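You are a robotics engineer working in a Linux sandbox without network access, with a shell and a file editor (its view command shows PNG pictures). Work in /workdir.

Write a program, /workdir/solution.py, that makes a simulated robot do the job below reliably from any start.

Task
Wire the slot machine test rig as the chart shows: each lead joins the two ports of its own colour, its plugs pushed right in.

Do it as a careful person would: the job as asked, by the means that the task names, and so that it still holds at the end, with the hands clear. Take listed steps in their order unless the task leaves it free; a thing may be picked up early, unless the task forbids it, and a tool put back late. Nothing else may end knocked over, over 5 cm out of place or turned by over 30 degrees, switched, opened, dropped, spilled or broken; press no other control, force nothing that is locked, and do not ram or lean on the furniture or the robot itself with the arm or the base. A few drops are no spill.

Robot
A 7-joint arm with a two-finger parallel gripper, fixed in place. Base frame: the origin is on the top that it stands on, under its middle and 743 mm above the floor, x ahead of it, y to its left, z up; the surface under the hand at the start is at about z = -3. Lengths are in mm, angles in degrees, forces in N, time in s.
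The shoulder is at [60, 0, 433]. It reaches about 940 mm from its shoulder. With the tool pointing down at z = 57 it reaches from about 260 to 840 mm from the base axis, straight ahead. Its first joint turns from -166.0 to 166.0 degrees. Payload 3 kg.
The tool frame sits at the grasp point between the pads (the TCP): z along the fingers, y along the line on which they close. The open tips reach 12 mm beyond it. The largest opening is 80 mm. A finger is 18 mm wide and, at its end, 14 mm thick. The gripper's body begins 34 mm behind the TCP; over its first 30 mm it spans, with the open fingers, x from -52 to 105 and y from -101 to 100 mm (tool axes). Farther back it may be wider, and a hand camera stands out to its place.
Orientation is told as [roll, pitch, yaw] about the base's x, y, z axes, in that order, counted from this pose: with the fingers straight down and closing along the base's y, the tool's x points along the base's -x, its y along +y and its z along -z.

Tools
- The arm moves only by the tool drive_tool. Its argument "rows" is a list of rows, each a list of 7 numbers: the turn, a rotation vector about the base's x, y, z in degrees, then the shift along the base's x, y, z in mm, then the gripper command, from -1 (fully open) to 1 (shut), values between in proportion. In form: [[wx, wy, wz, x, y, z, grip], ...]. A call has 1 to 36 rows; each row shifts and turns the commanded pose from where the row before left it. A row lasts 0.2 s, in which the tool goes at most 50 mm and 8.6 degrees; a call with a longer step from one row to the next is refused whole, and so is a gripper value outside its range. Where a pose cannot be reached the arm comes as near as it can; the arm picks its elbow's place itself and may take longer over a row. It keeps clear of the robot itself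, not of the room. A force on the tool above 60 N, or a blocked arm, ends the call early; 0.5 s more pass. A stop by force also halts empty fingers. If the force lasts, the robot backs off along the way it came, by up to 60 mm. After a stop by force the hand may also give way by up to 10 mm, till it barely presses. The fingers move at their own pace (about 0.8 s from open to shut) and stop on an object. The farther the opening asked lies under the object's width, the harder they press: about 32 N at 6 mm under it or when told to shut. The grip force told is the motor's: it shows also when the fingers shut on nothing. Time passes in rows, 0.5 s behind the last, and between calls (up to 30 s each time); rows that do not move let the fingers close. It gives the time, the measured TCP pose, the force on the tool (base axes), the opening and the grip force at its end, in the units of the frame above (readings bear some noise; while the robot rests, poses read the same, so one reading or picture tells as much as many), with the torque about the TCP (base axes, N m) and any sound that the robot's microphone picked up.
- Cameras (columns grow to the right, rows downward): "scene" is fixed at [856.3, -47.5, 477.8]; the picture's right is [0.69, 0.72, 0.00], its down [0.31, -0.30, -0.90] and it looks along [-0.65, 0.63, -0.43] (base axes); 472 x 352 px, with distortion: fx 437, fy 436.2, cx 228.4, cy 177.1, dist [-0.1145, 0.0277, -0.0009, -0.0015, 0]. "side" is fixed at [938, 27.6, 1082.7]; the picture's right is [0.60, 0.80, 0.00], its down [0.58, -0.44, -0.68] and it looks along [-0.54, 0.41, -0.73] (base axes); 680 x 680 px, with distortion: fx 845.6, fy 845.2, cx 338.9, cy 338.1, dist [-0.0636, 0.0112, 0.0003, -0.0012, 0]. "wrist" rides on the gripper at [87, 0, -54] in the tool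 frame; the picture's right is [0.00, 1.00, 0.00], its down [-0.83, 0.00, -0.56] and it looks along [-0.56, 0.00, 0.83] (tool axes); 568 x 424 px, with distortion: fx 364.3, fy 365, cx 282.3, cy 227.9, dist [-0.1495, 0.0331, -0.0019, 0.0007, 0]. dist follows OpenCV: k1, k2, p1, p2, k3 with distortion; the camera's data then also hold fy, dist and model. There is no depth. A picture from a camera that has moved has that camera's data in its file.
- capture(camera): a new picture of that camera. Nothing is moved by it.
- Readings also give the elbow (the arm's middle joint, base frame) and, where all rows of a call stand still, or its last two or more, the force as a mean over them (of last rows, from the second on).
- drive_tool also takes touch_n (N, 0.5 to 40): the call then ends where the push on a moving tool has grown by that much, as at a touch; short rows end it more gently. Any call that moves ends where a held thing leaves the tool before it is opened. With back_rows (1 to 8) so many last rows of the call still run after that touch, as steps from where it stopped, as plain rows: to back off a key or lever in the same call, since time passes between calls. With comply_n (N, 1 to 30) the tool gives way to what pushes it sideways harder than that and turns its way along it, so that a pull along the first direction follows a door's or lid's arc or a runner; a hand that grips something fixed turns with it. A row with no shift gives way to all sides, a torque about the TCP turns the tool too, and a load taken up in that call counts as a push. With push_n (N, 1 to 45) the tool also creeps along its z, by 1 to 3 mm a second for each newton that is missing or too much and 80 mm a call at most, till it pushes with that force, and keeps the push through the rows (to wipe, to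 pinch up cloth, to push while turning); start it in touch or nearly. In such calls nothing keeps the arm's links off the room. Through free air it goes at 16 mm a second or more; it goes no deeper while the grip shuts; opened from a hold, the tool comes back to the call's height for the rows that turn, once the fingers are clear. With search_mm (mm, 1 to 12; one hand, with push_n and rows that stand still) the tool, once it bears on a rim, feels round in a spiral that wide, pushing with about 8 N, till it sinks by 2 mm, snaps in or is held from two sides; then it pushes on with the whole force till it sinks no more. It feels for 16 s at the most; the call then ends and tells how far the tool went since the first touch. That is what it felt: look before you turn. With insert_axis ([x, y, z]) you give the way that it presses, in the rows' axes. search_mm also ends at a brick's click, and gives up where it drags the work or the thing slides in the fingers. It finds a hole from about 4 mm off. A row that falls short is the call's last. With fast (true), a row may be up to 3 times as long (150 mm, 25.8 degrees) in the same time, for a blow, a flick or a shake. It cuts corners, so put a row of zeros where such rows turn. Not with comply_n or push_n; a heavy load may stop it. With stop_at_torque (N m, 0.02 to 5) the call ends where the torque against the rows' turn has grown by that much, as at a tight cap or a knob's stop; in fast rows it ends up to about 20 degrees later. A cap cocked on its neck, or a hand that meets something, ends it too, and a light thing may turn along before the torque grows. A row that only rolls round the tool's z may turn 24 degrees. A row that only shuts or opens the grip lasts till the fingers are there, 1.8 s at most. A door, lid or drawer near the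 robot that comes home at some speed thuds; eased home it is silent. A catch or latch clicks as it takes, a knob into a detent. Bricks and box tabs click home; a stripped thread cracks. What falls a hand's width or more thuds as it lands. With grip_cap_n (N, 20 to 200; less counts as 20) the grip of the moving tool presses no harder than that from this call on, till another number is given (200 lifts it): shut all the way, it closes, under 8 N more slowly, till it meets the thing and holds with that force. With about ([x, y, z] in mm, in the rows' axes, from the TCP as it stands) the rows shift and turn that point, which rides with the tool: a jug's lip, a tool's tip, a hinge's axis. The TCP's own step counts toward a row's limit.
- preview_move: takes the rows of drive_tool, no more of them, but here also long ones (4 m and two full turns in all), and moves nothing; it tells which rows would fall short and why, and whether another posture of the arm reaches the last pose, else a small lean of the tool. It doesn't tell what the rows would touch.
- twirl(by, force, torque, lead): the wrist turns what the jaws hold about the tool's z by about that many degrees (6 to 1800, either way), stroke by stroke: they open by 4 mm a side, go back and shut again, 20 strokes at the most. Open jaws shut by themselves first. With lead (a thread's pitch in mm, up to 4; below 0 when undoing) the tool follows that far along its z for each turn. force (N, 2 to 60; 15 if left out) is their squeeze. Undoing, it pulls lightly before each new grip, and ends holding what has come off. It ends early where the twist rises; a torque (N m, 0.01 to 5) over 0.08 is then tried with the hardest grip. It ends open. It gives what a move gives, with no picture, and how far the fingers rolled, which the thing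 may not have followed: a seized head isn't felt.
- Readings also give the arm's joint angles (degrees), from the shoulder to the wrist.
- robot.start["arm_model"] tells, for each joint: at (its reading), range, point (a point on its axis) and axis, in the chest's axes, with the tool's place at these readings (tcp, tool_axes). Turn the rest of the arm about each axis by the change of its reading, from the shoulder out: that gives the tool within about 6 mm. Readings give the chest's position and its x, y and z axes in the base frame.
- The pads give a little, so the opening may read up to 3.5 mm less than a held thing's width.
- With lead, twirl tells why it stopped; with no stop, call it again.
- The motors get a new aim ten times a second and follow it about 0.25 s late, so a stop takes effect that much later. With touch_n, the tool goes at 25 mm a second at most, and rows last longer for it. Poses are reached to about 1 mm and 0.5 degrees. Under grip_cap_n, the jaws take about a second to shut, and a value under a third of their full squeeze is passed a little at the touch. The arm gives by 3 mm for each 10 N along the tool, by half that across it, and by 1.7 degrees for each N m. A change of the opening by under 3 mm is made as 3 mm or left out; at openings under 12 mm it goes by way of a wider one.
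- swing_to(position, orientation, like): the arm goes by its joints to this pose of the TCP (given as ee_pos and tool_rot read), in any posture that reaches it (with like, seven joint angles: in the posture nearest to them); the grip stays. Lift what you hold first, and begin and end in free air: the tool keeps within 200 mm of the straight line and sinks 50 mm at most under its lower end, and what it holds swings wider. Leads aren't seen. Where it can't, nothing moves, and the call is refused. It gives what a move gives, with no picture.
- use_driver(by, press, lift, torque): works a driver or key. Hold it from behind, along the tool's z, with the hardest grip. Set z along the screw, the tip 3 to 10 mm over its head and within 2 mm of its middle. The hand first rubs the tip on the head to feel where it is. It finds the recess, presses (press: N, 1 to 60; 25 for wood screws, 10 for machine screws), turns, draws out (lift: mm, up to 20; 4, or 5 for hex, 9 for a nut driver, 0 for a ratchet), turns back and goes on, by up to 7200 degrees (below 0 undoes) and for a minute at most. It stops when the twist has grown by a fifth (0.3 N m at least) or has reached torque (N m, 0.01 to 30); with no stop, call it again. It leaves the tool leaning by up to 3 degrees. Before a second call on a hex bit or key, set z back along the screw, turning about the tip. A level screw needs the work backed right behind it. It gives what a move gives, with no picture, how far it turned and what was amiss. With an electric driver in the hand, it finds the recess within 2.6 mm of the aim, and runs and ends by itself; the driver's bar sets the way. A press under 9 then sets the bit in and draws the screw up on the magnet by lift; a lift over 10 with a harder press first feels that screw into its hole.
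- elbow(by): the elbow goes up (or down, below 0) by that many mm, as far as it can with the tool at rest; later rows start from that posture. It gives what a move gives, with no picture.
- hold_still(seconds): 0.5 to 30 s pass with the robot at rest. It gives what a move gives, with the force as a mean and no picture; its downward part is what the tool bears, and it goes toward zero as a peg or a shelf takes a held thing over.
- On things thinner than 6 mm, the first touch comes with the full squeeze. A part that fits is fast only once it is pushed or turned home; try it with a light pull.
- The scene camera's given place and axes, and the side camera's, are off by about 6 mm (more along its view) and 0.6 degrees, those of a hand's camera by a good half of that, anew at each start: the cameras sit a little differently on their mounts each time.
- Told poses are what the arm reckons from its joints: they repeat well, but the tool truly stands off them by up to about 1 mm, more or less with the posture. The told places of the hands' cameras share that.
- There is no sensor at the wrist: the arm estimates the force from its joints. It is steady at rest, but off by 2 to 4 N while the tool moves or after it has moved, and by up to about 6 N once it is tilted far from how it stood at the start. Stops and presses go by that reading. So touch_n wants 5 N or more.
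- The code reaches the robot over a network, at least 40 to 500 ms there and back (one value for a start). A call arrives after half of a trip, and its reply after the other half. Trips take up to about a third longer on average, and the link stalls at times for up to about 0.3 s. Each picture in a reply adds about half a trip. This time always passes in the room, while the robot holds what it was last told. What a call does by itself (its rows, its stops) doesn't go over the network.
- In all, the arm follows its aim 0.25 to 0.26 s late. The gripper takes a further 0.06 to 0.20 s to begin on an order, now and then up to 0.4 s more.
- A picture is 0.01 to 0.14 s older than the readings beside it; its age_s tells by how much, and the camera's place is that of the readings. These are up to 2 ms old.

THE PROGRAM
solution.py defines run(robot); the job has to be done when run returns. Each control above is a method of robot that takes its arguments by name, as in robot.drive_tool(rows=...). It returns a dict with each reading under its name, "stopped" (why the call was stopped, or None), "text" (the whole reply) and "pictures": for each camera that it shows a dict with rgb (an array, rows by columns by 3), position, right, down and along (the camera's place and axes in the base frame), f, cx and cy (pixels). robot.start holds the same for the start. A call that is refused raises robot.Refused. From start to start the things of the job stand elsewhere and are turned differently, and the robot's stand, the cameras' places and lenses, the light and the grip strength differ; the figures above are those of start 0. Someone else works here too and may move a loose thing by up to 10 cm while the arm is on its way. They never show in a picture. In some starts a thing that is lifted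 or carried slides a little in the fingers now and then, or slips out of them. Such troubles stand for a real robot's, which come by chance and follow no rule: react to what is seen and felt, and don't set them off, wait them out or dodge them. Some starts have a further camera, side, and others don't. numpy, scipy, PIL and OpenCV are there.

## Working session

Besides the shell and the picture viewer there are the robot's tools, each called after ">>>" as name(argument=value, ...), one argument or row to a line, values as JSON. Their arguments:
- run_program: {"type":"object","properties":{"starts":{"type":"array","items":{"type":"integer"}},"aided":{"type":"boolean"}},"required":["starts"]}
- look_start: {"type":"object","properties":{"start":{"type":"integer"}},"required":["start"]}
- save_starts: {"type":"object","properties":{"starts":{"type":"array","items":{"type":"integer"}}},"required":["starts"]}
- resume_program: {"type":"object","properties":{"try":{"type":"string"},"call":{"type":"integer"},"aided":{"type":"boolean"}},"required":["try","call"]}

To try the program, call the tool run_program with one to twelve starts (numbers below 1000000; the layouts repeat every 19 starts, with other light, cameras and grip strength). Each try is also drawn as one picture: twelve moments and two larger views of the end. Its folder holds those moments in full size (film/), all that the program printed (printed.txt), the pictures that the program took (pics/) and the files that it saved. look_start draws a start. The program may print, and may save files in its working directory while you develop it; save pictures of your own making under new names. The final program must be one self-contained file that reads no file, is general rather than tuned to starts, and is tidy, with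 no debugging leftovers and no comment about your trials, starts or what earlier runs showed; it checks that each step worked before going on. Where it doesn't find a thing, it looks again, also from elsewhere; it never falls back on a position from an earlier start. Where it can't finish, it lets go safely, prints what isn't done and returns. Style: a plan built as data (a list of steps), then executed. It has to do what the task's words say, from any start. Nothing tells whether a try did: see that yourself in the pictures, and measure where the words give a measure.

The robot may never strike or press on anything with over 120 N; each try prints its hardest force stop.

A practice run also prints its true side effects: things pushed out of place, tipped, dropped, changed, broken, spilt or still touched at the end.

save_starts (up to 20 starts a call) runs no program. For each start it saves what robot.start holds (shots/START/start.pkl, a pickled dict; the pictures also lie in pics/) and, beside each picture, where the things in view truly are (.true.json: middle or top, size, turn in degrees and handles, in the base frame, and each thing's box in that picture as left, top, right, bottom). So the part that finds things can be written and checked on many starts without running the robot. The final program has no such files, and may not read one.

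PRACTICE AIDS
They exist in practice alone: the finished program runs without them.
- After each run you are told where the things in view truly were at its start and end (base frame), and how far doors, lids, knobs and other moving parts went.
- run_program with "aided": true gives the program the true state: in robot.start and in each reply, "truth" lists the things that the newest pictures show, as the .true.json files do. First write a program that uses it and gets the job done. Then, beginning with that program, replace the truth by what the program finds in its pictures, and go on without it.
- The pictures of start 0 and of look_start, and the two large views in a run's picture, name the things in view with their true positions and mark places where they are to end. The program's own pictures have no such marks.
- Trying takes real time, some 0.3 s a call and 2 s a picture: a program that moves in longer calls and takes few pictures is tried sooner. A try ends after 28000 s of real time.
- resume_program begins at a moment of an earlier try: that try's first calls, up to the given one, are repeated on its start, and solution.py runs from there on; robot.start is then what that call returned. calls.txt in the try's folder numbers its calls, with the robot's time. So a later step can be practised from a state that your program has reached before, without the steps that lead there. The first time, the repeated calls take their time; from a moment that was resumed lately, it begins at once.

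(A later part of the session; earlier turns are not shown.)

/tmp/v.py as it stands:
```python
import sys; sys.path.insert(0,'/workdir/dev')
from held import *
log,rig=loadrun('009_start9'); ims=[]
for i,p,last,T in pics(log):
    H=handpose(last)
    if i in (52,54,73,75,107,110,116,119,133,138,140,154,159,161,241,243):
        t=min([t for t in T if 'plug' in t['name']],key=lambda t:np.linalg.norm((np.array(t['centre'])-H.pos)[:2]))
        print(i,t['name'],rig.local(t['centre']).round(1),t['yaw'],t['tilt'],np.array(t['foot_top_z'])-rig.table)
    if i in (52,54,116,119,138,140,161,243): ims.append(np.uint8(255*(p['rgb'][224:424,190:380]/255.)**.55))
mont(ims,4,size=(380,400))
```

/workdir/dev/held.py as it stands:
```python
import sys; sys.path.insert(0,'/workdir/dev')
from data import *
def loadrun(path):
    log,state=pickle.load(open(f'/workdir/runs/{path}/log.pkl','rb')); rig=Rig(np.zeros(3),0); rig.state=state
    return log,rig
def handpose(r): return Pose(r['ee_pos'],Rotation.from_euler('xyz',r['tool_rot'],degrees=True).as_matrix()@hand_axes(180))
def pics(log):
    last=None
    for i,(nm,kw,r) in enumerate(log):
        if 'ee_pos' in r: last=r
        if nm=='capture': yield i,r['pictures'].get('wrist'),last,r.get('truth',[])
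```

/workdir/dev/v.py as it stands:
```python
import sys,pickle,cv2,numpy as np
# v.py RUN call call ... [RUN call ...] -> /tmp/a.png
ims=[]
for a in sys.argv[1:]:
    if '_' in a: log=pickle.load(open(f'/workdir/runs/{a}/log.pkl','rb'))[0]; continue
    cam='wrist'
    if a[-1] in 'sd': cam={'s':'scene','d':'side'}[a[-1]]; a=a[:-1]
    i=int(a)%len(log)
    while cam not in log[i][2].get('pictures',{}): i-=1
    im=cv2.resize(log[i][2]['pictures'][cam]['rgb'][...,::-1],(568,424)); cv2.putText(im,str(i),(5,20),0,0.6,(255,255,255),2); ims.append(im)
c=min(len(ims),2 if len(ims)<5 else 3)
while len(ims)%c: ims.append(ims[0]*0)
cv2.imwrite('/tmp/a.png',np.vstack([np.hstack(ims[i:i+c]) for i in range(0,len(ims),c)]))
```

>>> run_program(
  starts=[1900,2015,3116,4221],
  aided=true,
)

```text
start 1900: the program ran to its end; ended at 653 s after 419 calls; force stops 0; side effects: none; picture: runs/034_start1900/film.png
truly, at the start (base frame, mm): red lead middle [325.0, 369.0, -1.0]; red plug middle [188.0, 472.0, 4.0], turned 111.0 degrees; red plug middle [281.0, 184.0, 4.0], turned 130.0 degrees; yellow lead middle [324.0, 388.0, 2.0]; yellow plug middle [265.0, 460.0, 5.0], turned 79.0 degrees; yellow plug middle [253.0, 305.0, 4.0], turned 122.0 degrees; green lead middle [224.0, 617.0, 0.0]; green plug middle [148.0, 573.0, 4.0], turned 80.0 degrees; green plug middle [166.0, 653.0, 4.0], turned 117.0 degrees; blue lead middle [228.0, 684.0, -1.0]; blue plug middle [193.0, 532.0, 4.0], turned 96.0 degrees; blue plug middle [76.0, 815.0, 4.0], turned 74.0 degrees; wiring chart middle [-234.0, 547.0, 130.0], turned 104.0 degrees
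truly, at the end (base frame, mm): red lead middle [266.0, 306.0, 8.0]; red plug middle [147.0, 446.0, 27.0], turned 103.0 degrees; red plug middle [220.0, 133.0, 27.0], turned 103.0 degrees; yellow lead middle [236.0, 349.0, 21.0]; yellow plug middle [156.0, 399.0, 27.0], turned 103.0 degrees; yellow plug middle [186.0, 270.0, 27.0], turned 103.0 degrees; green lead middle [173.0, 618.0, 21.0]; green plug middle [124.0, 539.0, 27.0], turned 103.0 degrees; green plug middle [93.0, 669.0, 27.0], turned 103.0 degrees; blue lead middle [183.0, 670.0, 9.0]; blue plug middle [136.0, 493.0, 27.0], turned 104.0 degrees; blue plug middle [64.0, 805.0, 27.0], turned 101.0 degrees; salami baguette middle [340.0, -95.0, 20.0], turned 108.0 degrees; serving board middle [296.0, -106.0, 3.0], turned 103.0 degrees; courgette baguette middle [250.0, -116.0, 20.0], turned 100.0 degrees; white pizza box inner wall middle [320.0, -252.0, -2.0], turned to 0.0 degrees (shut 90.0, open 0.0)
truly, parts that move: white pizza box inner wall turns from 90 (shut) to 0 (open) degrees: 0 at the start, 0 to 0 on the way, 0 at the end
All eight plugs are in.

start 2015: the program ran to its end; ended at 1119 s after 833 calls; force stops 0; side effects: none; picture: runs/034_start2015/film.png
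truly, at the start (base frame, mm): red lead middle [335.0, -331.0, -3.0]; red plug middle [511.0, -217.0, 2.0], turned -26.0 degrees; red plug middle [190.0, -272.0, 2.0], turned -15.0 degrees; yellow lead middle [279.0, -278.0, -2.0]; yellow plug middle [360.0, -219.0, 2.0], turned -36.0 degrees; yellow plug middle [245.0, -205.0, 2.0], turned -15.0 degrees; green lead middle [722.0, -233.0, 4.0]; green plug middle [668.0, -166.0, 2.0], turned 5.0 degrees; green plug middle [759.0, -170.0, 5.0], turned 0.0 degrees; blue lead middle [732.0, -210.0, -2.0]; blue plug middle [552.0, -134.0, 2.0], turned 33.0 degrees; blue plug middle [852.0, -99.0, 2.0], turned 13.0 degrees
truly, at the end (base frame, mm): red lead middle [352.0, -240.0, 7.0]; red plug middle [492.0, -123.0, 25.0], turned 11.0 degrees; red plug middle [177.0, -184.0, 25.0], turned 11.0 degrees; yellow lead middle [378.0, -203.0, 40.0]; yellow plug middle [444.0, -131.0, 25.0], turned 9.0 degrees; yellow plug middle [314.0, -156.0, 25.0], turned 11.0 degrees; green lead middle [667.0, -151.0, 24.0]; green plug middle [586.0, -104.0, 24.0], turned 10.0 degrees; green plug middle [717.0, -78.0, 25.0], turned -170.0 degrees; blue lead middle [717.0, -165.0, 6.0]; blue plug middle [540.0, -114.0, 25.0], turned 11.0 degrees; blue plug middle [854.0, -54.0, 25.0], turned 10.0 degrees; salami baguette middle [-56.0, -295.0, 18.0], turned 16.0 degrees; serving board middle [-64.0, -251.0, 1.0], turned 11.0 degrees; courgette baguette middle [-73.0, -205.0, 18.0], turned 8.0 degrees; white pizza box inner wall middle [-212.0, -269.0, -4.0], turned to 0.0 degrees (shut 90.0, open 0.0)
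truly, parts that move: white pizza box inner wall turns from 90 (shut) to 0 (open) degrees: 0 at the start, 0 to 0 on the way, 0 at the end
All eight plugs are in.

start 3116: the program ran to its end; ended at 551 s after 407 calls; force stops 0; side effects: none; picture: runs/034_start3116/film.png
truly, at the start (base frame, mm): red lead middle [324.0, 369.0, -1.0]; red plug middle [188.0, 473.0, 4.0], turned 111.0 degrees; red plug middle [281.0, 184.0, 4.0], turned 130.0 degrees; yellow lead middle [324.0, 387.0, 2.0]; yellow plug middle [265.0, 459.0, 5.0], turned 79.0 degrees; yellow plug middle [254.0, 305.0, 4.0], turned 122.0 degrees; green lead middle [224.0, 618.0, 0.0]; green plug middle [147.0, 574.0, 4.0], turned 81.0 degrees; green plug middle [167.0, 653.0, 4.0], turned 118.0 degrees; blue lead middle [229.0, 684.0, -1.0]; blue plug middle [192.0, 532.0, 4.0], turned 98.0 degrees; blue plug middle [75.0, 808.0, 4.0], turned 77.0 degrees
truly, at the end (base frame, mm): red lead middle [267.0, 307.0, 7.0]; red plug middle [147.0, 446.0, 27.0], turned 103.0 degrees; red plug middle [220.0, 134.0, 25.0], turned 103.0 degrees; yellow lead middle [236.0, 348.0, 21.0]; yellow plug middle [156.0, 399.0, 27.0], turned 102.0 degrees; yellow plug middle [186.0, 269.0, 27.0], turned 103.0 degrees; green lead middle [173.0, 618.0, 21.0]; green plug middle [123.0, 539.0, 27.0], turned 103.0 degrees; green plug middle [93.0, 669.0, 27.0], turned 103.0 degrees; blue lead middle [183.0, 671.0, 9.0]; blue plug middle [136.0, 493.0, 27.0], turned 103.0 degrees; blue plug middle [64.0, 805.0, 27.0], turned 102.0 degrees; salami baguette middle [340.0, -95.0, 20.0], turned 108.0 degrees; serving board middle [296.0, -105.0, 3.0], turned 103.0 degrees; courgette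 baguette middle [250.0, -116.0, 20.0], turned 100.0 degrees; white pizza box inner wall middle [320.0, -252.0, -2.0], turned to 0.0 degrees (shut 90.0, open 0.0)
truly, parts that move: white pizza box inner wall turns from 90 (shut) to 0 (open) degrees: 0 at the start, 0 to 0 on the way, 0 at the end
All eight plugs are in.

start 4221: the program ran to its end; ended at 505 s after 384 calls; force stops 0; side effects: none; picture: runs/034_start4221/film.png
truly, at the start (base frame, mm): red lead middle [225.0, -477.0, -1.0]; red plug middle [336.0, -380.0, 4.0], turned 18.0 degrees; red plug middle [76.0, -369.0, 4.0], turned 18.0 degrees; yellow lead middle [234.0, -439.0, 0.0]; yellow plug middle [292.0, -369.0, 4.0], turned 1.0 degrees; yellow plug middle [157.0, -375.0, 4.0], turned 19.0 degrees; green lead middle [515.0, -474.0, 0.0]; green plug middle [448.0, -410.0, 4.0], turned 8.0 degrees; green plug middle [583.0, -404.0, 4.0], turned -12.0 degrees; blue lead middle [508.0, -507.0, 0.0]; blue plug middle [386.0, -377.0, 4.0], turned -13.0 degrees; blue plug middle [651.0, -446.0, 4.0], turned 7.0 degrees; wiring chart middle [588.0, -37.0, 130.0], turned -2.0 degrees
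truly, at the end (base frame, mm): red lead middle [191.0, -370.0, 9.0]; red plug middle [368.0, -321.0, 27.0], turned -12.0 degrees; red plug middle [54.0, -255.0, 27.0], turned -12.0 degrees; yellow lead middle [243.0, -361.0, 22.0]; yellow plug middle [322.0, -310.0, 27.0], turned -12.0 degrees; yellow plug middle [192.0, -282.0, 27.0], turned -12.0 degrees; green lead middle [514.0, -417.0, 22.0]; green plug middle [463.0, -339.0, 27.0], turned -12.0 degrees; green plug middle [593.0, -367.0, 27.0], turned -12.0 degrees; blue lead middle [557.0, -449.0, 9.0]; blue plug middle [415.0, -331.0, 27.0], turned -12.0 degrees; blue plug middle [729.0, -397.0, 27.0], turned -13.0 degrees; salami baguette middle [-204.0, -267.0, 20.0], turned -7.0 degrees; courgette baguette middle [-185.0, -177.0, 20.0], turned -15.0 degrees; serving board middle [-195.0, -223.0, 3.0], turned -12.0 degrees; white pizza box inner wall middle [-338.0, -183.0, -1.0], turned to 0.0 degrees (shut 90.0, open 0.0)
truly, parts that move: white pizza box inner wall turns from 90 (shut) to 0 (open) degrees: 0 at the start, 0 to 0 on the way, 0 at the end
All eight plugs are in.
```

```bash
cd /workdir && python3 dev/brief.py 034 | cut -c1-800
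```

```text
== 034_start1900
[blue unit] | to(127 -110 h0) | pick (352 -32 h-29) G(0,-16,0,-4,0,24) ref x0.2 s0.00 | lay | pick (124 -108 h25) G(22,0,0,-4,0,0) | hold #84 [0 0.2 0] w 18.3 s0.79 | ease 9:5.6 | inspect #102 0.88 p(-5.4 -3.3 -0.0) [0 -1 8] out true[-6 -4.4 -0.5] p-1 y8 | take P(27 -22 h8) R(-16,0) | out 7.7 7.7 | hold #130 [0 0.2 0.1] w 7.7 s0.58 [-0 0.3 0.4] w0 7.7 true[0.1 -0 -0.6] p-1 y-1 | ease 12:5.0 | push snap@13 | inspect #152 0.69 p(0.8 -0.2 -0.0)
  yh:13N yu:9N rh:10N bh:11N hold[0 0.5 1.7]s0.78 gh:17N gu:12N ru:19N 1.2 -0.4 1.4 0.2 0.1 0.0 0.2 -0.1
cpu 32 grip 40.8
== 034_start2015
[blue unit] | to(198 -65 h0) | pick (333 -59 h1) G(0,-9,1,-4,0,0) | lay | pick (202 -60 h36) G(22,0,0,-4,0,0) | hold #81 [-0 -0.5 0] w 18.3 s0.58 | ease 19:5.8 | inspect #102 1.00 p(-4.4 -2.4 0.8) [-0 1 6] out true[-3.8 -3.2 -0.6] p1 y6 | take P(26 -21 h6) R(-12,0) | out 8.0 8.0 | hold #126 [0 -0.2 -1.4] w 7.1 s1.00 [-0 1.9 0.3] w0 8.0 true[3.1 -0.6 -1.3] p0 y1 | ease 3:5.6 | push snap@43 | inspect #150 0.80 p(1.7 -0.1 -0.1)
  yh:14N yu:15N bh*:16N gh*:19N
[green unit] | to(205 -65 h0) | pick (200 -138 h-72) G(22,0,0,-4,4.5,0) | lay | pick (197 -65 h-25) G(22,0,0,-4,0,0) | hold #369 [0 -0.4 0] w 18.9 s0.65 | ease 3:10.0 | push 6:9.3 29:6.9 45:6.3 51:4.5 48:3.0 51:2.0 X | inspect #411 0.08 p(-0.8 5.5 0.0) [-0 0 -15] None true[-37.9 19.8 -19.6] p13 y-11 | !! #411 the plug is not right in w 43.9 s0.08
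[green unit] | pick (184 -56 h-10) G(22,0,0,-4,0,0) | hold #428 [0 -0.1 0] w 18.9 s0.57 | ease 5:9.8 | push 5:9.2 24:7.3 39:6.8 48:5.3 46:3.4 48:2.7 X | inspect #467 0.05 p(0.7 5.3 -0.0) [-0 -0 -18] None true[-38.5 21.9 -19.6] p13 y-9 | !! #467 the plug is not right in w 44.1 s0.05
[green unit] | shift [None None] | tug [green unit] arr Overview | take P(178 -95 h2) G(0,0,1,0,-1.6,0) | #486 t648 [203.7 -149.2 241.2] F [1 0 -2] w 44.3 {} {'heard': 'thud,thud'} | to(194 -80 h0) | pick (-90 -179 h125) G(22,0,0,-9,0,0) ref x-0.2 s0.07 | lay | topple (194 -80 h0) | pick (183 -66 h31) G(22,0,0,-4,0,0) | to(205 -65 h0) | pick (182 -66 h31) G(14,0,0,-4,0,0) ref x2.1 s0.62 | lay | pick (193 -66 h19) G(14,0,0,-4,0,0) | hold #561 [0 -0.2 0] w 18.9 s0.92 | ease 5:10.9 11:10.7 17:10.7 29:10.7 38:10.6 X | hold #580 [0 -0.3 0] w 18.5 s0.94 | #583 t798 [204.9 -31.6 37] F [-1 1 -3] w 18.5 {'push_n': 10,'search_mm': 3} in row 2: it sank and bears again,or is held from two sides; the c {'the t | ease 4:10.5 8:10.6 18:10.6 28:10.5 42:10.5 X | hold #600 [0 -0.3 0] w 18.1 s0.98 | #603 t82
make_room [red hub] | to(-259 -80 h0) | pick (-139 -65 h42) G(22,0,0,-14,0,0) | lay | #635 t865 [-210.6 -84.3 65] F [5 6 -6] w 18.1 {'touch_n': 14} TOUCH | !! lay #635 the plug caught on something or slipped out w 18.1 s0.94
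  rh*:23N ru*:18N 1.8 -0.9
[yellow unit] | inspect #772 1.00 p(-3.2 0.6 0.6) [0 -1 -1] out true[-1.3 -0.3 -0.6] p-1 y-1 | take P(-205 -20 h-1) R(0,0) | push 10:3.3 40:0.6 53:0.4 55:-0.1 52:-0.2 X | inspect #817 0.70 p(1.2 0.0 0.1)
  0.6 -0.4 0.3 0.3 0.3
cpu 66 grip 50.8
== 034_start3116
[blue unit] | to(121 -110 h0) | pick (346 -29 h-26) G(0,-16,0,-4,0,24) ref x-0.2 s0.00 | lay | pick (120 -110 h25) G(22,0,0,-4,0,0) | hold #82 [0 -0.1 -0] w 18.2 s0.94 | ease 5:6.2 | inspect #98 1.00 p(-6.2 -4.2 1.3) [-0 2 10] out true[-6 -4.3 1.3] p2 y10 | take P(28 -23 h10) R(-16,0) | out 7.0 7.0 | hold #126 [0 -0.7 -0.1] w 6.6 s1.00 [-0 -0.1 -0.6] w0 7.0 true[0.8 0.2 0.6] p-2 y-1 | ease 4:6.2 | push snap@14 | inspect #146 0.69 p(1.2 -1.1 -0.0)
  yh:15N yu:17N rh:10N bh:13N gh:11N gu:17N ru:21N 1.1 0.0 1.7 0.3 0.3 0.0 1.5 0.0
cpu 31 grip 53.7
== 034_start4221
[blue unit] | pick (278 -81 h18) G(6,0,0,-4,0,0) | hold #56 [-0 0.3 0] w 18.0 s0.70 | ease 7:6.2 | inspect #74 0.94 p(-5.9 -0.6 -2.8) [-0 -4 0] out true[-5.6 -1 -2.6] p-5 y1 | take P(24 -23 h0) R(-8,0) | out 7.9 7.9 | hold #94 [0 -0.4 -0.1] w 7.9 s0.97 [-0 -0.3 -0.3] w0 7.9 true[0.3 -0.7 -1.1] p-2 y0 | ease 6:6.0 | push snap@17 | inspect #115 0.96 p(1.2 -0.2 -0.1)
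  gh:22N yu:16N hold[0 0.1 1.5]s0.70 gu:18N bh:17N hold[0 0 1.5]s0.84 rh:17N yh:13N ru:12N 1.0 -0.1 1.5 1.2 0.3 0.2 0.6 0.0
cpu 28 grip 44.0
```

```bash
cd /workdir && python3 dev/brief.py 034_start2015 | sed -n 6p | cut -c790-1400; python3 dev/v.py 034_start2015 358 369 405 470 486 -1
```

```text
 | #603 t825 [204.2 -25.6 37.9] F [1 -2 -3] w 18.1 {'push_n': 10,'search_mm': 5} in row 2: it sank and bears again,or is held from two sides; the c {'the | ease | push snap@27 | inspect #617 0.98 p(-0.1 0.9 -0.2)
```

View /tmp/a.png

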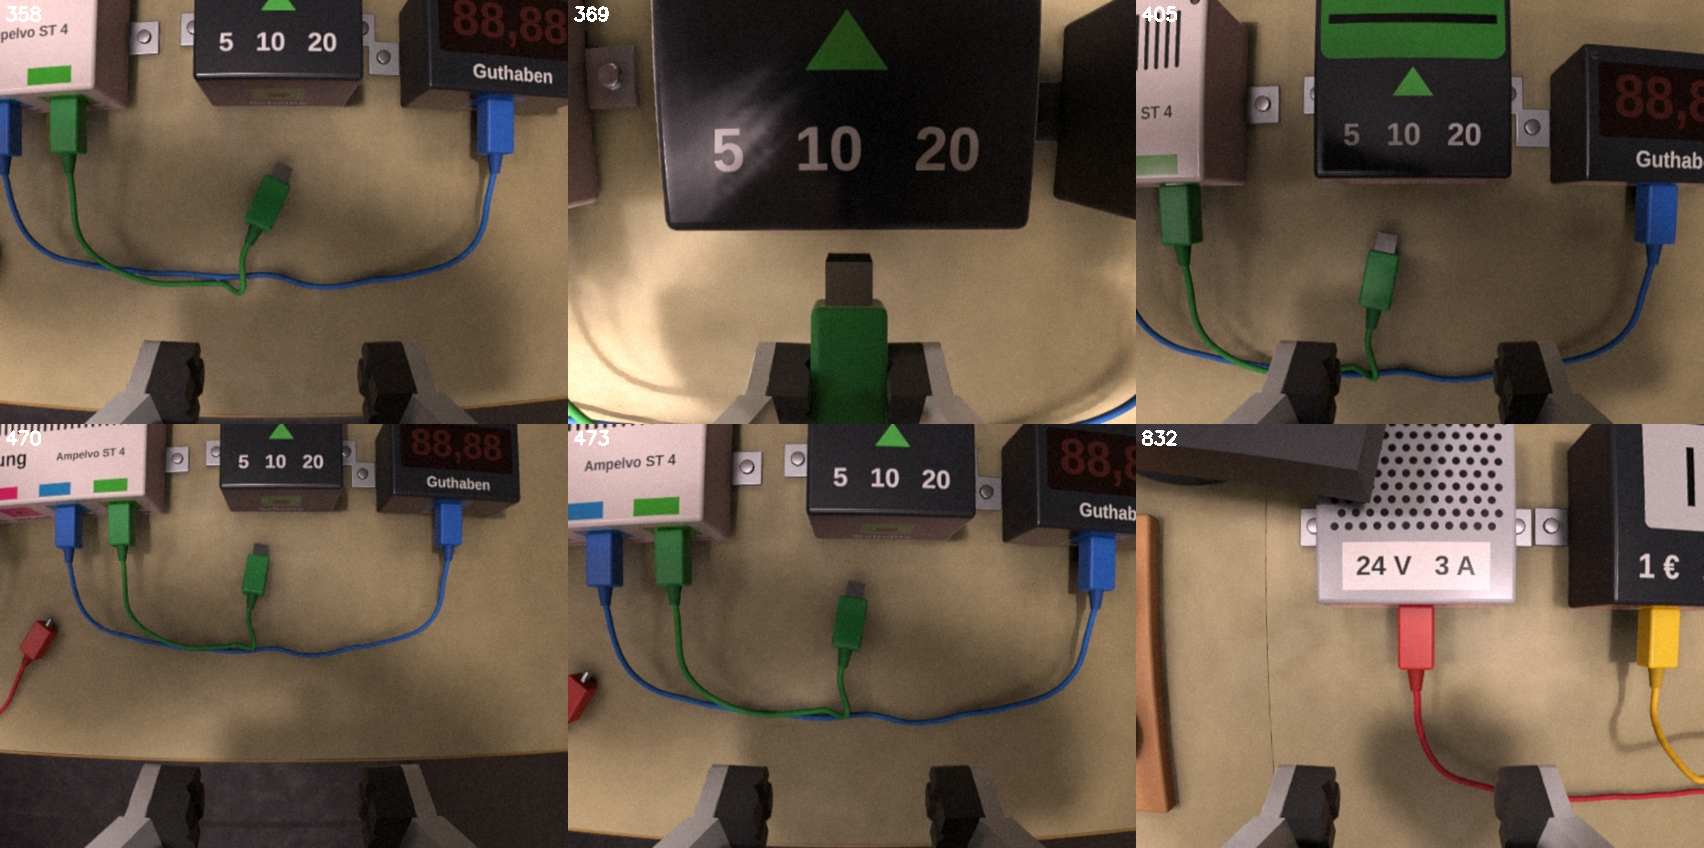

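```bash
cd /workdir && wc -l src/*.py && cat build.sh && cat src/d_job.py
```

```text
  122 src/a_geometry.py
  395 src/b_vision.py
  232 src/c_arm.py
  689 src/d_job.py
   43 src/e_plan.py
 1481 total
#!/bin/sh
cd /workdir && cat src/[a-e]_*.py > final.py && if [ "$1" = final ]; then cp final.py solution.py; else cat final.py dev/trace.py > solution.py; fi && python3 -m py_compile solution.py


# ---------------------------------------------------------------- the job

HOVER = 65.0
CARRY = 58.0
STANDOFF = 6.0
SLACK = 1.6
BITE = 1.7

# The stages of a push: the force, and how the plug is rocked about its own x, y and z.
ROCKS = [(0, -2.5, 0), (0, 0, 2), (0, 2.5, 0), (0, 0, -2), (3, -1, 0), (-3, -1, 0), (0, -5, 0), (0, 5, 0), (0, 0, 0)]
PUSHES = [(force, (0, 0, 0)) for force in (10, 16, 22, 26, 28, 32, 36, 40, 43, 46, 48)]
PUSHES += [(50, rock) for rock in ROCKS for _ in range(2)]


class Job:
    """What is known about the rig and the leads, and the steps that the plan is made of."""

    def __init__(self, robot):
        self.robot, self.arm = robot, Arm(robot)
        self.rig = None
        self.measured = set()
        self.loose = {colour: [] for colour in COLOURS}
        self.cleared = set()
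        self.filled = set()
        self.home = set()
        self.failed = []
        self.attempts = dict.fromkeys(PORTS, 0)
        self.grasp, self.width = GRASPS[0], 0.0
        self.bite = BITE
        self.topples = 0

    # ---- getting about

    def fixtures(self, but=None):
        plugs = [Plug(port[0], self.rig.seat(port)) for port in self.filled if port != but]
        return self.rig.boxes() + [box for plug in plugs for box in plug_boxes(plug)]

    def travel(self, *poses):
        """Goes through free air."""
        if self.arm.move(*poses) or np.linalg.norm(self.arm.pose.pos - poses[-1].pos) > 12:
            raise Setback("the hand did not get to where it was sent")

    def rise(self, height):
        """Lifts the hand gently until no part of it is lower than a height over the table."""
        lack = self.rig.table + height - self.arm.pose.apply(np.r_[PALM, fingers(self.arm.width)])[:, 2].min()
        if lack > 3:
            self.arm.move(self.arm.pose + lack * UP, step=5, touch_n=20)

    def glance(self, colour):
        """A view of a plug on the table from where the hand is, which may be over a device."""
        view = View(self.arm.picture(), self.rig.mount)
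        if self.rig.local(view.eye)[1] > 0:
            view.blank(colour, self.rig.boxes()[1:])
        return view

    def look(self, poses):
        """Takes a picture from the first of these poses that is reachable and clear."""
        boxes = self.fixtures()
        for pose, reachable in zip(poses, self.arm.reachable(poses)):
            if reachable and clearance(pose, boxes) > 15 and self.arm.allows(pose):
                self.travel(pose)
                return self.arm.picture()
        raise Setback("there is no place to look from")

    # ---- the rig

    def find_rig(self):
        """Finds the hub roughly in the fixed cameras and goes to see it; failing that, looks where they point.

        The hand goes round the base in a wide arc, so that the elbow does not swing back toward a wall.
        """
        arm, pictures = self.arm, self.robot.start["pictures"]
        base = arm.shoulder * [1, 1, 0]
        views = [View(pictures[name]) for name in ("scene", "side") if name in pictures]
        aims = [view.eye - view.axes[2] * view.eye[2] / view.axes[2, 2] for view in views]
        spots = [find_hub(view, aim, 600)[1] for view, aim in zip(views, aims)]
        for spot in spots + aims + [arm.pose.pos * [1, 1, 0]]:
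            first, last = bearing(arm.pose.pos - base), bearing(spot - base)
            arc = np.linspace(first, last, int(abs(last - first) / 25) + 2)[:-1]
            radius = np.clip(np.linalg.norm(spot - base), 430, 560)
            self.travel(*[Pose(base + 470 * flat(angle) + 330 * UP, arm.pose.axes) for angle in arc],
                        viewpoint(base + radius * flat(last), hand_axes(last + 180, 30), 430, 30))
            score, front, heading = find_hub(View(arm.picture()), spot, 350)
            if score > 0.4 and self.confirm_rig(front, heading):
                return
            self.rig = None
        raise Setback("the rig was not found")

    def confirm_rig(self, front, heading):
        self.rig = Rig(front, heading)
        above = Pose(self.rig.point(0, -110, 340), hand_axes(heading, 20))
        if not self.arm.reachable([above])[0]:
            return False
        self.travel(above)
        picture = self.look([viewpoint(self.rig.point(0, 20, 50), hand_axes(heading, lean), 300, 25) for lean in (40, 30, 20)])
        self.rig = Rig(*find_hub(View(picture), self.rig.point(0, 50, 0), 220, 2.0)[1:])
        if sum(self.rig.sight(picture, colour, "tab", (16, 12)) for colour in COLOURS) < 3:
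            self.travel(above)
            return False
        self.rig.solve()
        return True

    def measure_hub(self, swing, lean, distance, angle):
        """Sights the hub's marks from one more side, which also shows how the camera sits."""
        axes = [hand_axes(self.rig.heading + swing * share, lean) for share in (1, 0.6, 0.3, 0)]
        picture = self.look([viewpoint(self.rig.point(0, 0, 45), a, distance, angle) for a in axes])
        for colour in COLOURS:
            self.rig.sight(picture, colour, "tab", (12, 8))
            if lean > 30 and self.rig.sight(picture, colour, "hub", (12, 8)):
                self.measured.add((colour, "hub"))
        self.rig.solve()

    def measure_port(self, port):
        """Finds a port's field and hole, looking again from elsewhere if need be."""
        side = np.sign(PORTS[port])
        views = [viewpoint(self.rig.mark(*port), hand_axes(self.rig.heading - side * swing, lean), distance, 12)
                 for swing in (0, 20, 40, 60) for lean in (55, 45) for distance in (200, 250)]
        for skip, reach in ((0, (14, 10)), (3, (25, 14)), (6, (40, 14)), (9, (40, 14))):
            if self.rig.sight(self.look(views[skip:]), *port, reach):
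                self.rig.solve()
                self.measured.add(port)
                return
        raise Setback("the port was not found")

    # ---- the leads

    def look_down(self, spot, distance, slant=0.0, rolls=(0, 10, 20, 30, 40)):
        """A view of a spot from above; where that is out of reach, from farther back along the row."""
        rig = self.rig
        far = -np.sign((spot - self.arm.shoulder) @ rig.along)
        poses = [viewpoint(spot, hand_axes(rig.heading + swing, lean + slant, far * roll), distance, lean)
                 for swing in (0, 25 * far) for roll in rolls for lean in (30, 20, 40)]
        return View(self.look(poses), rig.mount)

    def survey(self, spot, distance, slant=0.0):
        return Overview(self.look_down(spot, distance, slant), self.rig, self.fixtures()[1:])

    def overlook(self, spot, distance, slant=0.0):
        """Looks at the table round a spot, and notes the plugs that lie there."""
        overview = self.survey(spot, distance, slant)
        for colour, fresh in overview.plugs.items():
            unseen = [plug for plug in self.loose[colour]
                      if not overview.lookup(overview.seen, plug.pose.apply(SIGNS * [35, 25, 0])).all()
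                      and all(np.linalg.norm(plug.pose.pos - other.pose.pos) > 25 for other in fresh)]
            self.loose[colour] = (fresh + unseen)[:self.free_ends(colour)]
        return overview

    def free_ends(self, colour):
        return 2 - sum(port[0] == colour for port in self.filled)

    def scan(self, u):
        self.overlook(self.rig.point(u, -100, 0), 330)

    def choose_plug(self, port):
        """Of a lead's loose plugs, the one whose end of the cable lies toward a port."""
        colour, kind = port
        outward = np.sign(PORTS[colour, "unit"]) * (1 if kind == "unit" else -1)
        return max(self.loose[colour], key=lambda plug: outward * self.rig.local(plug.pose.apply([-60, 0, 0]))[0])

    def locate(self, port):
        """Gives the plug for a port as it lies now, with an overview of its surroundings."""
        colour = port[0]
        middle = (PORTS[colour, "hub"] + PORTS[colour, "unit"]) / 2
        places = [(PORTS[port], -100, 330, 0), (middle, -110, 380, 0), (PORTS[colour, "hub"], -130, 300, 15),
                  (PORTS[colour, "unit"], -130, 300, 15), (middle, -170, 260, -10), (-middle, -110, 380, 0)]
        for u, n, distance, slant in places:
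            if len(self.loose[colour]) < self.free_ends(colour):
                self.overlook(self.rig.point(u, n, 0), distance, slant)
            if len(self.loose[colour]) == self.free_ends(colour):
                break
        if not self.loose[colour]:
            self.uncover(port)
        for _ in range(3):
            if not self.loose[colour]:
                break
            spot = self.choose_plug(port).pose.pos
            overview = self.overlook(spot, 250)
            if self.loose[colour]:
                plug = self.choose_plug(port)
                if any(plug is fresh for fresh in overview.plugs[colour]) and np.linalg.norm(plug.pose.pos - spot) < 70:
                    return plug, overview
        raise Setback("the plug was not found")

    # ---- choosing a grasp

    def reaching(self, grasps, *poses):
        """The grasps with which the arm reaches a plug in all of these poses."""
        for pose in poses:
            if grasps:
                grasps = list(itertools.compress(grasps, self.arm.reachable([pose @ grasp.hold for grasp in grasps])))
        return grasps

    def grasps_at(self, plug, overview, grasps=GRASPS):
        """The grasps that take a plug where it is, each with a mark for the cables in its way, the best first."""
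        rig, fixtures = self.rig, self.fixtures()
        neighbours = [box for plugs in self.loose.values() for other in plugs if other is not plug for box in plug_boxes(other)]
        own = Box(plug.pose, (-50, -13, -50), (21, 13, 50)).distance(overview.level(plug.pose.pos[2] + 3)) < 0
        cables = {colour: mask & ~(own & (colour == plug.colour)) for colour, mask in overview.covered.items()}
        lying = np.any(list(cables.values()), 0)
        raised = np.zeros_like(lying)
        for port in self.filled:
            raised |= cables[port[0]] & (np.linalg.norm(overview.grid - rig.seat(port).pos, axis=-1) < 100)
        marks = {}
        for grasp in self.reaching(grasps, plug.pose, plug.pose + HOVER * UP):
            hand = plug.pose @ grasp.hold
            if (clearance(hand, fixtures, grasp.gape) < 3 or clearance(hand, neighbours, grasp.gape) < 1
                    or hand.apply(PALM)[:, 2].min() < rig.table + 8):
                continue
            points = hand.apply(np.r_[PALM, fingers(grasp.gape)])
            tips = points[points[:, 2] < rig.table + 5]
            passing = points[points[:, 2] < rig.table + PORT_HEIGHT] * [1, 1, 0] + (rig.table + PORT_HEIGHT - 4) * UP
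            across = plug.pose.apply(skin((grasp.along - 8, -6, 9), (grasp.along + 12, 6, 9), 2))
            marks[grasp] = (3 * overview.lookup(lying, tips).any() + 15 * overview.lookup(raised, passing).any()
                            + 8 * overview.lookup(overview.others(plug.colour), across).any()
                            + 4 * self.failed.count((plug.colour, grasp)))
        return dict(sorted(marks.items(), key=lambda item: item[0].cost + item[1]))

    def grasps_into(self, port):
        """The grasps that can push a plug into a port, the best first."""
        seat, fixtures = self.rig.seat(port), self.fixtures(port)
        grasps = self.reaching([grasp for grasp in GRASPS if grasp.firm], self.approach(port), seat, seat + 30 * UP)
        return [grasp for grasp in grasps if clearance(seat @ grasp.hold, fixtures) > 2]

    def way(self, start, goal):
        """The poses through which a plug is carried, up to the one over its goal."""
        poses = [Pose([*pose.pos[:2], self.rig.table + CARRY], pose.axes) for pose in (start, goal)]
        nearness = self.rig.local(start.pos)[1] + 55
        if nearness > 0:
            poses.insert(1, poses[0] + -nearness * self.rig.inward)
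        return poses

    def first_allowed(self, plug, grasps, goal, *onward):
        for grasp in grasps[:8]:
            poses = [plug.pose + HOVER * UP, plug.pose, *self.way(plug.pose, goal), goal, *onward]
            if self.arm.allows(*[pose @ grasp.hold for pose in poses]):
                return grasp
        return None

    def approach(self, port):
        """The pose of a plug whose nose stands just off a port."""
        return self.rig.seat(port) + -(NOSES[port[0]][0] + STANDOFF + self.slid()) * self.rig.inward

    def clear_spots(self, plug, port):
        """Poses, well off the table's edge, from which a plug is easy to take to its port, the best first."""
        rig = self.rig
        start = rig.local(plug.pose.pos)[0]
        middle = start + np.clip(PORTS[port] - start, -150, 150)
        overview = self.survey(rig.point(middle, -100, 0), 330)
        taken = overview.others(plug.colour) | ~overview.seen
        others = [other.pose.pos for plugs in self.loose.values() for other in plugs if other is not plug]
        mates = [rig.local(other.pose.pos)[0] for other in self.loose[plug.colour] if other is not plug]
        anchors = [rig.seat(other).pos for other in self.filled if other[0] == plug.colour]
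        leashes = [max(np.linalg.norm(place - anchor) for place in (plug.pose.pos, rig.seat(port).pos)) + 10 for anchor in anchors]
        patch = plane(np.zeros(3), flat(0), flat(90), 36, 34, 3)
        rated = []
        for u, n in itertools.product(middle + np.arange(-180, 181, 15), range(-155, -60, 15)):
            pose = Pose(rig.point(u, n, BODY[2] / 2), turn(UP, rig.heading))
            if any(np.linalg.norm(pose.pos - anchor) > leash for anchor, leash in zip(anchors, leashes)):
                continue
            if all(np.linalg.norm(pose.pos - other) > 52 for other in others):
                cost = 1500 * overview.lookup(taken, pose.apply(patch)).mean()
                cost += 120 * sum(rig.overhang(other, pose.pos) for other in self.cleared - {port})
                cost += sum(max(80 - (u - mate) * np.sign(start - mate), 0) for mate in mates)
                cost += abs(n + 85) / 2 + max(-115 - n, 0) * (1 if anchors else 4)
                rated.append((cost + np.linalg.norm(pose.pos - plug.pose.pos) / 3 + abs(u - PORTS[port]) / 4, pose))
        return [pose for _, pose in sorted(rated, key=lambda pair: pair[0])]

    def plan_shift(self, plug, port, grasps):
        """A grasp and a clear spot to lay a plug on, from where the best grasp can take it to its port."""
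        fixtures, entering = self.fixtures(), self.grasps_into(port)
        spots = self.clear_spots(plug, port) if entering and grasps else []
        if not spots:
            return None, None
        outward = [spot + 28 * flat(bearing(spot.pos - self.arm.shoulder)) for spot in spots]
< truncated lines 286-419 >
... port. Gives whether it went in or stood on the rim."""
        for _ in range(30):
            depth, thrust = NOSES[port[0]][0] - self.lack(port, hold), self.thrust()
            if depth > bite or thrust > (21 if depth < -0.5 else 38) or self.bear(port, hold, 1.15 * thrust + 3):
                break
        self.arm.relax()
        return depth > bite

    def enter(self, port, hold, bite=BITE):
        """Sets the held plug's nose into a port, feeling for the hole where it meets the rim. Gives the true hold."""
        arm, inward, nose = self.arm, self.rig.inward, NOSES[port[0]][0]
        self.carry(hold, *self.way(arm.pose @ hold.inverse, self.approach(port))[:-1])
        for search, trust in ((0, 1), (3, 0), (5, 0.5)):
            seen = self.check_hold(port, hold, trust)
            self.carry(seen, self.approach(port))
            arm.move(self.approach(port) @ seen + 3 * inward)
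            arm.sounds = ""
            if search:
                arm.stay(2, push_n=10, search_mm=search, insert_axis=inward.tolist())
            else:
                arm.move(self.approach(port) @ seen + (STANDOFF + 1) * inward, step=1.5, touch_n=8)
            if self.ease(port, seen, bite):
                self.filled.add(port)
                return seen
            arm.move(arm.pose + -(nose + STANDOFF - self.lack(port, seen)) * inward, step=4)
        raise Setback("the plug did not go in")

    def push(self, port, hold):
        """Pushes ever harder till the plug snaps in, rocking it if it binds, and lets go."""
        arm = self.arm
        for force, rock in PUSHES:
            if self.bear(port, hold, force, rock):
                break
            lack, snapped = self.lack(port, hold), "snap" in arm.sounds
            tip = self.held(hold).apply([BODY[0] / 2 + lack, 0, 0])
            astray = np.linalg.norm(tip - self.rig.mark(*port)) > 6
            if astray or lack < (-3 if snapped or self.grasp.taper else -0.5) or (snapped and self.thrust() > 21):
                break
        arm.relax()
        self.let_go()

    def pull(self, port, hold):
        """Draws the held plug out of a port along its own length."""
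        arm = self.arm
        out = NOSES[port[0]][0] + STANDOFF - self.lack(port, hold) + (5 if self.grasp.taper else 20)
        stuck = arm.move(arm.pose + -out * self.held(hold).axes[:, 0], step=5, touch_n=20 if self.grasp.taper else 40)
        if stuck or arm.width < 0.65 * self.grasp.span:
            self.bite = max(self.bite - 0.5, 0.7)
            raise Setback("the plug did not come out")
        self.carry(hold, self.approach(port))

    def take_at(self, port, pose, grasps, goal):
        """Takes the plug in a port so that it can be put into a goal. Gives the hand's pose in its axes."""
        fixtures = self.fixtures(port)
        for margin, grasp in itertools.product((10, 2), grasps):
            places = (pose + HOVER * UP, pose, self.approach(goal) + margin * self.outward(goal), self.rig.seat(goal))
            hands = [place @ grasp.hold for place in places]
            if min(clearance(hand, fixtures, grasp.gape) for hand in hands) > 2 and self.arm.allows(*hands):
                self.arm.open(grasp.gape)
                self.travel(hands[0])
                self.take(pose, grasp)
                self.arm.sounds = ""
                return grasp.hold
        raise Setback("the plug cannot be reached")

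    def inspect(self, port):
        """Looks down along a port's face, and from aside at a plug that stands out. Gives its pose, or None."""
        colour, seat, front = port[0], self.rig.seat(port), BODY[0] / 2
        mouth, spot = seat + front * self.rig.inward, seat.pos + 7 * self.rig.inward
        guesses = [seat.nudged(np.r_[-out, 0, 0, 0, 0, yaw], front) for out, yaw in ((0, 0), (6, 0), (6, 14), (6, -14))]
        self.home.discard(port)
        for distance, slant in ((200, 0), (240, 5), (280, 0)) if port in self.filled else ():
            views = [self.look_down(spot, distance, slant)]
            score, pose = best_fit(views, colour, guesses, PLUGGED)
            x, y, _ = mouth.inverse.apply(pose.apply([front, 0, 0]))
            if score < 0.4 or abs(y) > 6 or not -4 < -x < NOSES[colour][0] + 3:
                continue
            if -x < SLACK:
                self.home.add(port)
                return seat
            views.append(self.look_down(spot, distance, slant, (38, 45, 52)))
            score, pose = best_fit(views, colour, [pose.nudged(np.r_[0, 0, 0, 0, droop, 0], front - x) for droop in (0, -12)], HANGING)
            x, y, z = pose.inverse.apply(mouth.pos)
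            if score > 0.45 and np.hypot(y, z) < 5:
                return mouth.nudged(np.r_[0, 0, 0, 0, rotation_between(np.eye(3), (mouth.inverse @ pose).axes)[1:]]) @ (ORIGIN + [-x, 0, 0])
        self.filled.discard(port)
        return None

    def recover(self):
        """Lays down whatever is held, away from the faces and within easy reach, and lifts the hand."""
        arm, rig = self.arm, self.rig
        if rig is None:
            return
        plugged = any(np.linalg.norm(rig.seat(port).apply([-12, 0, 5]) - arm.pose.pos) < 24 for port in self.filled)
        lowest = arm.pose.apply(fingers(arm.width))[:, 2].min() - rig.table
        if arm.grip == 1 and arm.width > 3 and lowest > 10 and not plugged:
            back = arm.pose + -max(rig.local(arm.pose.pos)[1] + 100, 0) * rig.inward + (2 - lowest) * UP
            far = np.sign((back.pos - arm.shoulder) @ rig.along) * rig.along
            spots = [back + -shift * far for shift in (0, -30, 30, -60, 60, 90, 120, 150, 180)]
            handy = arm.reachable([Pose(spot.pos + 25 * far, hand_axes(rig.heading)) for spot in spots])
            spot = spots[int((handy & arm.reachable(spots)).argmax())]
            way = [pose + (lowest - 2) * UP for pose in (back, spot)]
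            arm.move(*way[not arm.reachable(way)[0]:], step=5, touch_n=20)
            arm.move(spot, step=4, touch_n=8)
        self.let_go()

    # ---- wiring

    def plan_direct(self, plug, port, overview, grasps, choosy):
        """A grasp that takes a plug straight to its port. While choosy, only a good one, of a plug that lies free."""
        entering = self.grasps_into(port)
        usable = set(entering)
        if choosy:
            footprint = plug.pose.apply(skin((-29, -11, 0), (24, 11, 0), 2))
            if not entering or overview.lookup(overview.others(plug.colour), footprint).sum() > 4:
                return None
            best = entering[0]
            usable = {grasp for grasp in entering if grasp.cost < best.cost + 3.2
                      and grasp in grasps and grasps[grasp] < min(grasps.values()) + 5}
        return self.first_allowed(plug, [grasp for grasp in grasps if grasp in usable], self.approach(port), self.rig.seat(port))

    def shift(self, plug, port, grasps):
        """Lays a plug on a clear spot. Gives whether there was a way to do so."""
        grasp, spot = self.plan_shift(plug, port, grasps)
        if grasp:
            hold = self.pick(plug, grasp)
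            self.note(plug, spot)
            self.lay(hold, spot, 70 if self.free_ends(plug.colour) == 2 else 20)
        return bool(grasp)

    def note(self, plug, *poses):
        """Notes where a plug will lie from now on, if anywhere."""
        rest = [other for other in self.loose[plug.colour] if other is not plug]
        self.loose[plug.colour] = rest + [Plug(plug.colour, pose) for pose in poses]

    def tug(self, port, course, overview):
        """Draws a port's loose plug into the open by its cable, whose course is given from that end on."""
        rig, arm, colour = self.rig, self.arm, port[0]
        start = rig.local(course[0])[0]
        u = np.clip(start + np.clip(PORTS[port] - start, -60, 60), -230, 230)
        options = []
        for k in range(2, min(len(course) - 2, 50)):
            place = [*course[k - 1:k + 2, :2].mean(0), rig.table + BODY[2] / 2]
            piece = Plug(colour, Pose(place, turn(UP, bearing(course[k - 2] - course[k + 2]))))
            if overview.lookup(overview.covered[colour], course[k - 1:k + 2]).sum() > 1:
                options += [(k / 3 + 2 * mark + grasp.cost, k, piece, grasp) for grasp, mark in self.grasps_at(piece, overview, CABLE_GRASPS).items()]
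        for _, k, piece, grasp in sorted(options, key=lambda option: option[0])[:20]:
            heading = piece.pose.heading + np.clip(wrap(rig.heading - piece.pose.heading), -45, 45)
            spot = Pose(rig.point(u, max(-110 - 7 * k, -200), BODY[2] / 2), turn(UP, heading))
            if self.first_allowed(piece, [grasp], spot):
                arm.open(grasp.gape)
                self.travel(piece.pose @ grasp.hold + HOVER * UP)
                self.loose[colour] = []
                self.take(piece.pose, grasp)
                arm.move(*[pose @ grasp.hold + 12 * UP for pose in (piece.pose, spot)], step=5, pace=4, touch_n=10)
                return self.let_go()
        raise Setback("the cable cannot be taken")

    def uncover(self, port):
        """Follows a lead from its other end, and draws out a port's hidden plug."""
        colour = port[0]
        overview = self.survey(self.rig.point((PORTS[colour, "hub"] + PORTS[colour, "unit"]) / 2, -110, 0), 380)
        for other in self.filled:
            course = overview.trace(Plug(colour, self.rig.seat(other)))[-5:15:-1] if other[0] == colour else []
            if len(course):
                self.tug(port, course, overview)

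    def make_room(self, port):
        """Moves aside the loose plugs that would be hard to get at once a port has its plug.

        The lead of a remote port will have both ends at the hub for a while; it is drawn off the table's edge for that.
        """
        self.cleared.add(port)
        for other in PORTS:
            if other != port and other not in self.filled and self.loose[other[0]]:
                place = self.choose_plug(other).pose.pos
                at_edge = other[0] == port[0] and self.rig.local(place)[1] < -110 and self.remote(port)
                if at_edge or self.rig.overhang(port, place) > 0.6:
                    plug, overview = self.locate(other)
                    self.shift(plug, other, self.grasps_at(plug, overview))

    def fetch(self, owner, port):
        """Takes up one port's loose plug so that it can go into a port, by way of a clear spot where it lies badly."""
        self.attempts[owner] += 1
        stubborn, tipped = self.attempts[owner] % 3 == 0, False
        for moves in range(5):
            plug, overview = self.locate(owner)
            grasps = {} if stubborn else self.grasps_at(plug, overview)
            grasp = None if tipped else self.plan_direct(plug, port, overview, grasps, moves < 2)
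            stubborn = tipped = False
            if grasp is None and self.shift(plug, port, grasps):
                continue
            grasp = grasp or self.plan_direct(plug, port, overview, grasps, False)
            if grasp is None:
                self.tug(owner, overview.trace(plug), overview)
                continue
            hold = self.pick(plug, grasp)
            tipped = not BODY[1] - 2.5 < self.arm.width < BODY[1] + 1.5
            if not tipped:
                self.note(plug)
                return hold
            self.failed.append((plug.colour, grasp))
            self.let_go()
        raise Setback("the plug cannot be taken where it lies")

    def remote(self, port):
        """Whether only a rolled hand reaches a port. Its plug is then given that hold in the hub's port."""
        firm = [grasp for grasp in GRASPS if grasp.firm]
        return port[1] == "unit" and not self.reaching(firm, self.approach(port) + 8 * self.outward(port))

    def regrip(self, port):
        """Hangs a remote port's plug loosely into the hub and takes it from there with a rolled hand. Gives that hold.

        The plug is first carried past the hub's port, so that its cable comes to trail straight behind it.
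        """
        hub = (port[0], "hub")
        pose = self.inspect(hub)
        if pose is None:
            hold = self.fetch(port, hub)
            beyond = self.approach(hub) + -90 * self.outward(port) + -30 * self.rig.inward
            self.carry(hold, *self.way(self.arm.pose @ hold.inverse, beyond))
        else:
            hold = self.take_at(hub, pose, self.grasps_into(hub)[:12], hub)
            self.pull(hub, hold)
        for _ in range(3):
            seen = self.enter(hub, hold, self.bite)
            if "snap" not in self.arm.sounds:
                break
            self.pull(hub, seen)
            self.bite = max(self.bite - 0.5, 0.3)
        else:
            raise Setback("the plug would not hang loosely")
        self.let_go()
        pose = self.inspect(hub)
        if pose is None:
            self.bite += 0.7
            raise Setback("the plug fell out")
        hold = self.take_at(hub, pose, REAR_GRASPS, port)
        self.pull(hub, hold)
        self.filled.discard(hub)
        return hold

    def connect(self, port):
        """Sees to it that a port has its plug, right in."""
        for unmeasured in {port, (port[0], "hub")} - self.measured:
            self.measure_port(unmeasured)
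        pose = self.inspect(port)
        if pose is None:
            hold = self.regrip(port) if self.remote(port) else self.fetch(port, port)
            self.push(port, self.enter(port, hold))
            pose = self.inspect(port)
        if pose is not None and port not in self.home:
            self.push(port, self.take_at(port, pose, REAR_GRASPS, port))
            self.inspect(port)
        if port not in self.home:
            raise Setback("the plug is not right in")

    def withdraw(self):
        self.let_go()
        self.rise(150)

    def port_order(self):
        """The ports in an order that keeps the wired leads out of the way of the plugs that are still loose."""
        places = {port: self.choose_plug(port).pose.pos for port in PORTS if self.loose[port[0]]}
        remote = list(filter(self.remote, PORTS))

        @functools.cache
        def trouble(first, later):
            if later in remote or later not in places:
                return 100.0 * (later in remote)
            u, n, _ = self.rig.local(places[later])
            left, right = sorted((PORTS[first[0], "hub"], PORTS[first[0], "unit"]))
            fenced = first[0] != later[0] and left - 25 < u < right + 25 and n > -160
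            return 10 * self.rig.overhang(first, places[later]) + fenced * 200 / (right - left) + (right - left) / 1000

        return min(itertools.permutations(PORTS), key=lambda order: sum(itertools.starmap(trouble, itertools.combinations(order, 2))))

    def outward(self, port):
        """The way along the row that leads away from the robot at a port."""
        return np.sign((self.rig.seat(port).pos - self.arm.shoulder) @ self.rig.along) * self.rig.along
```

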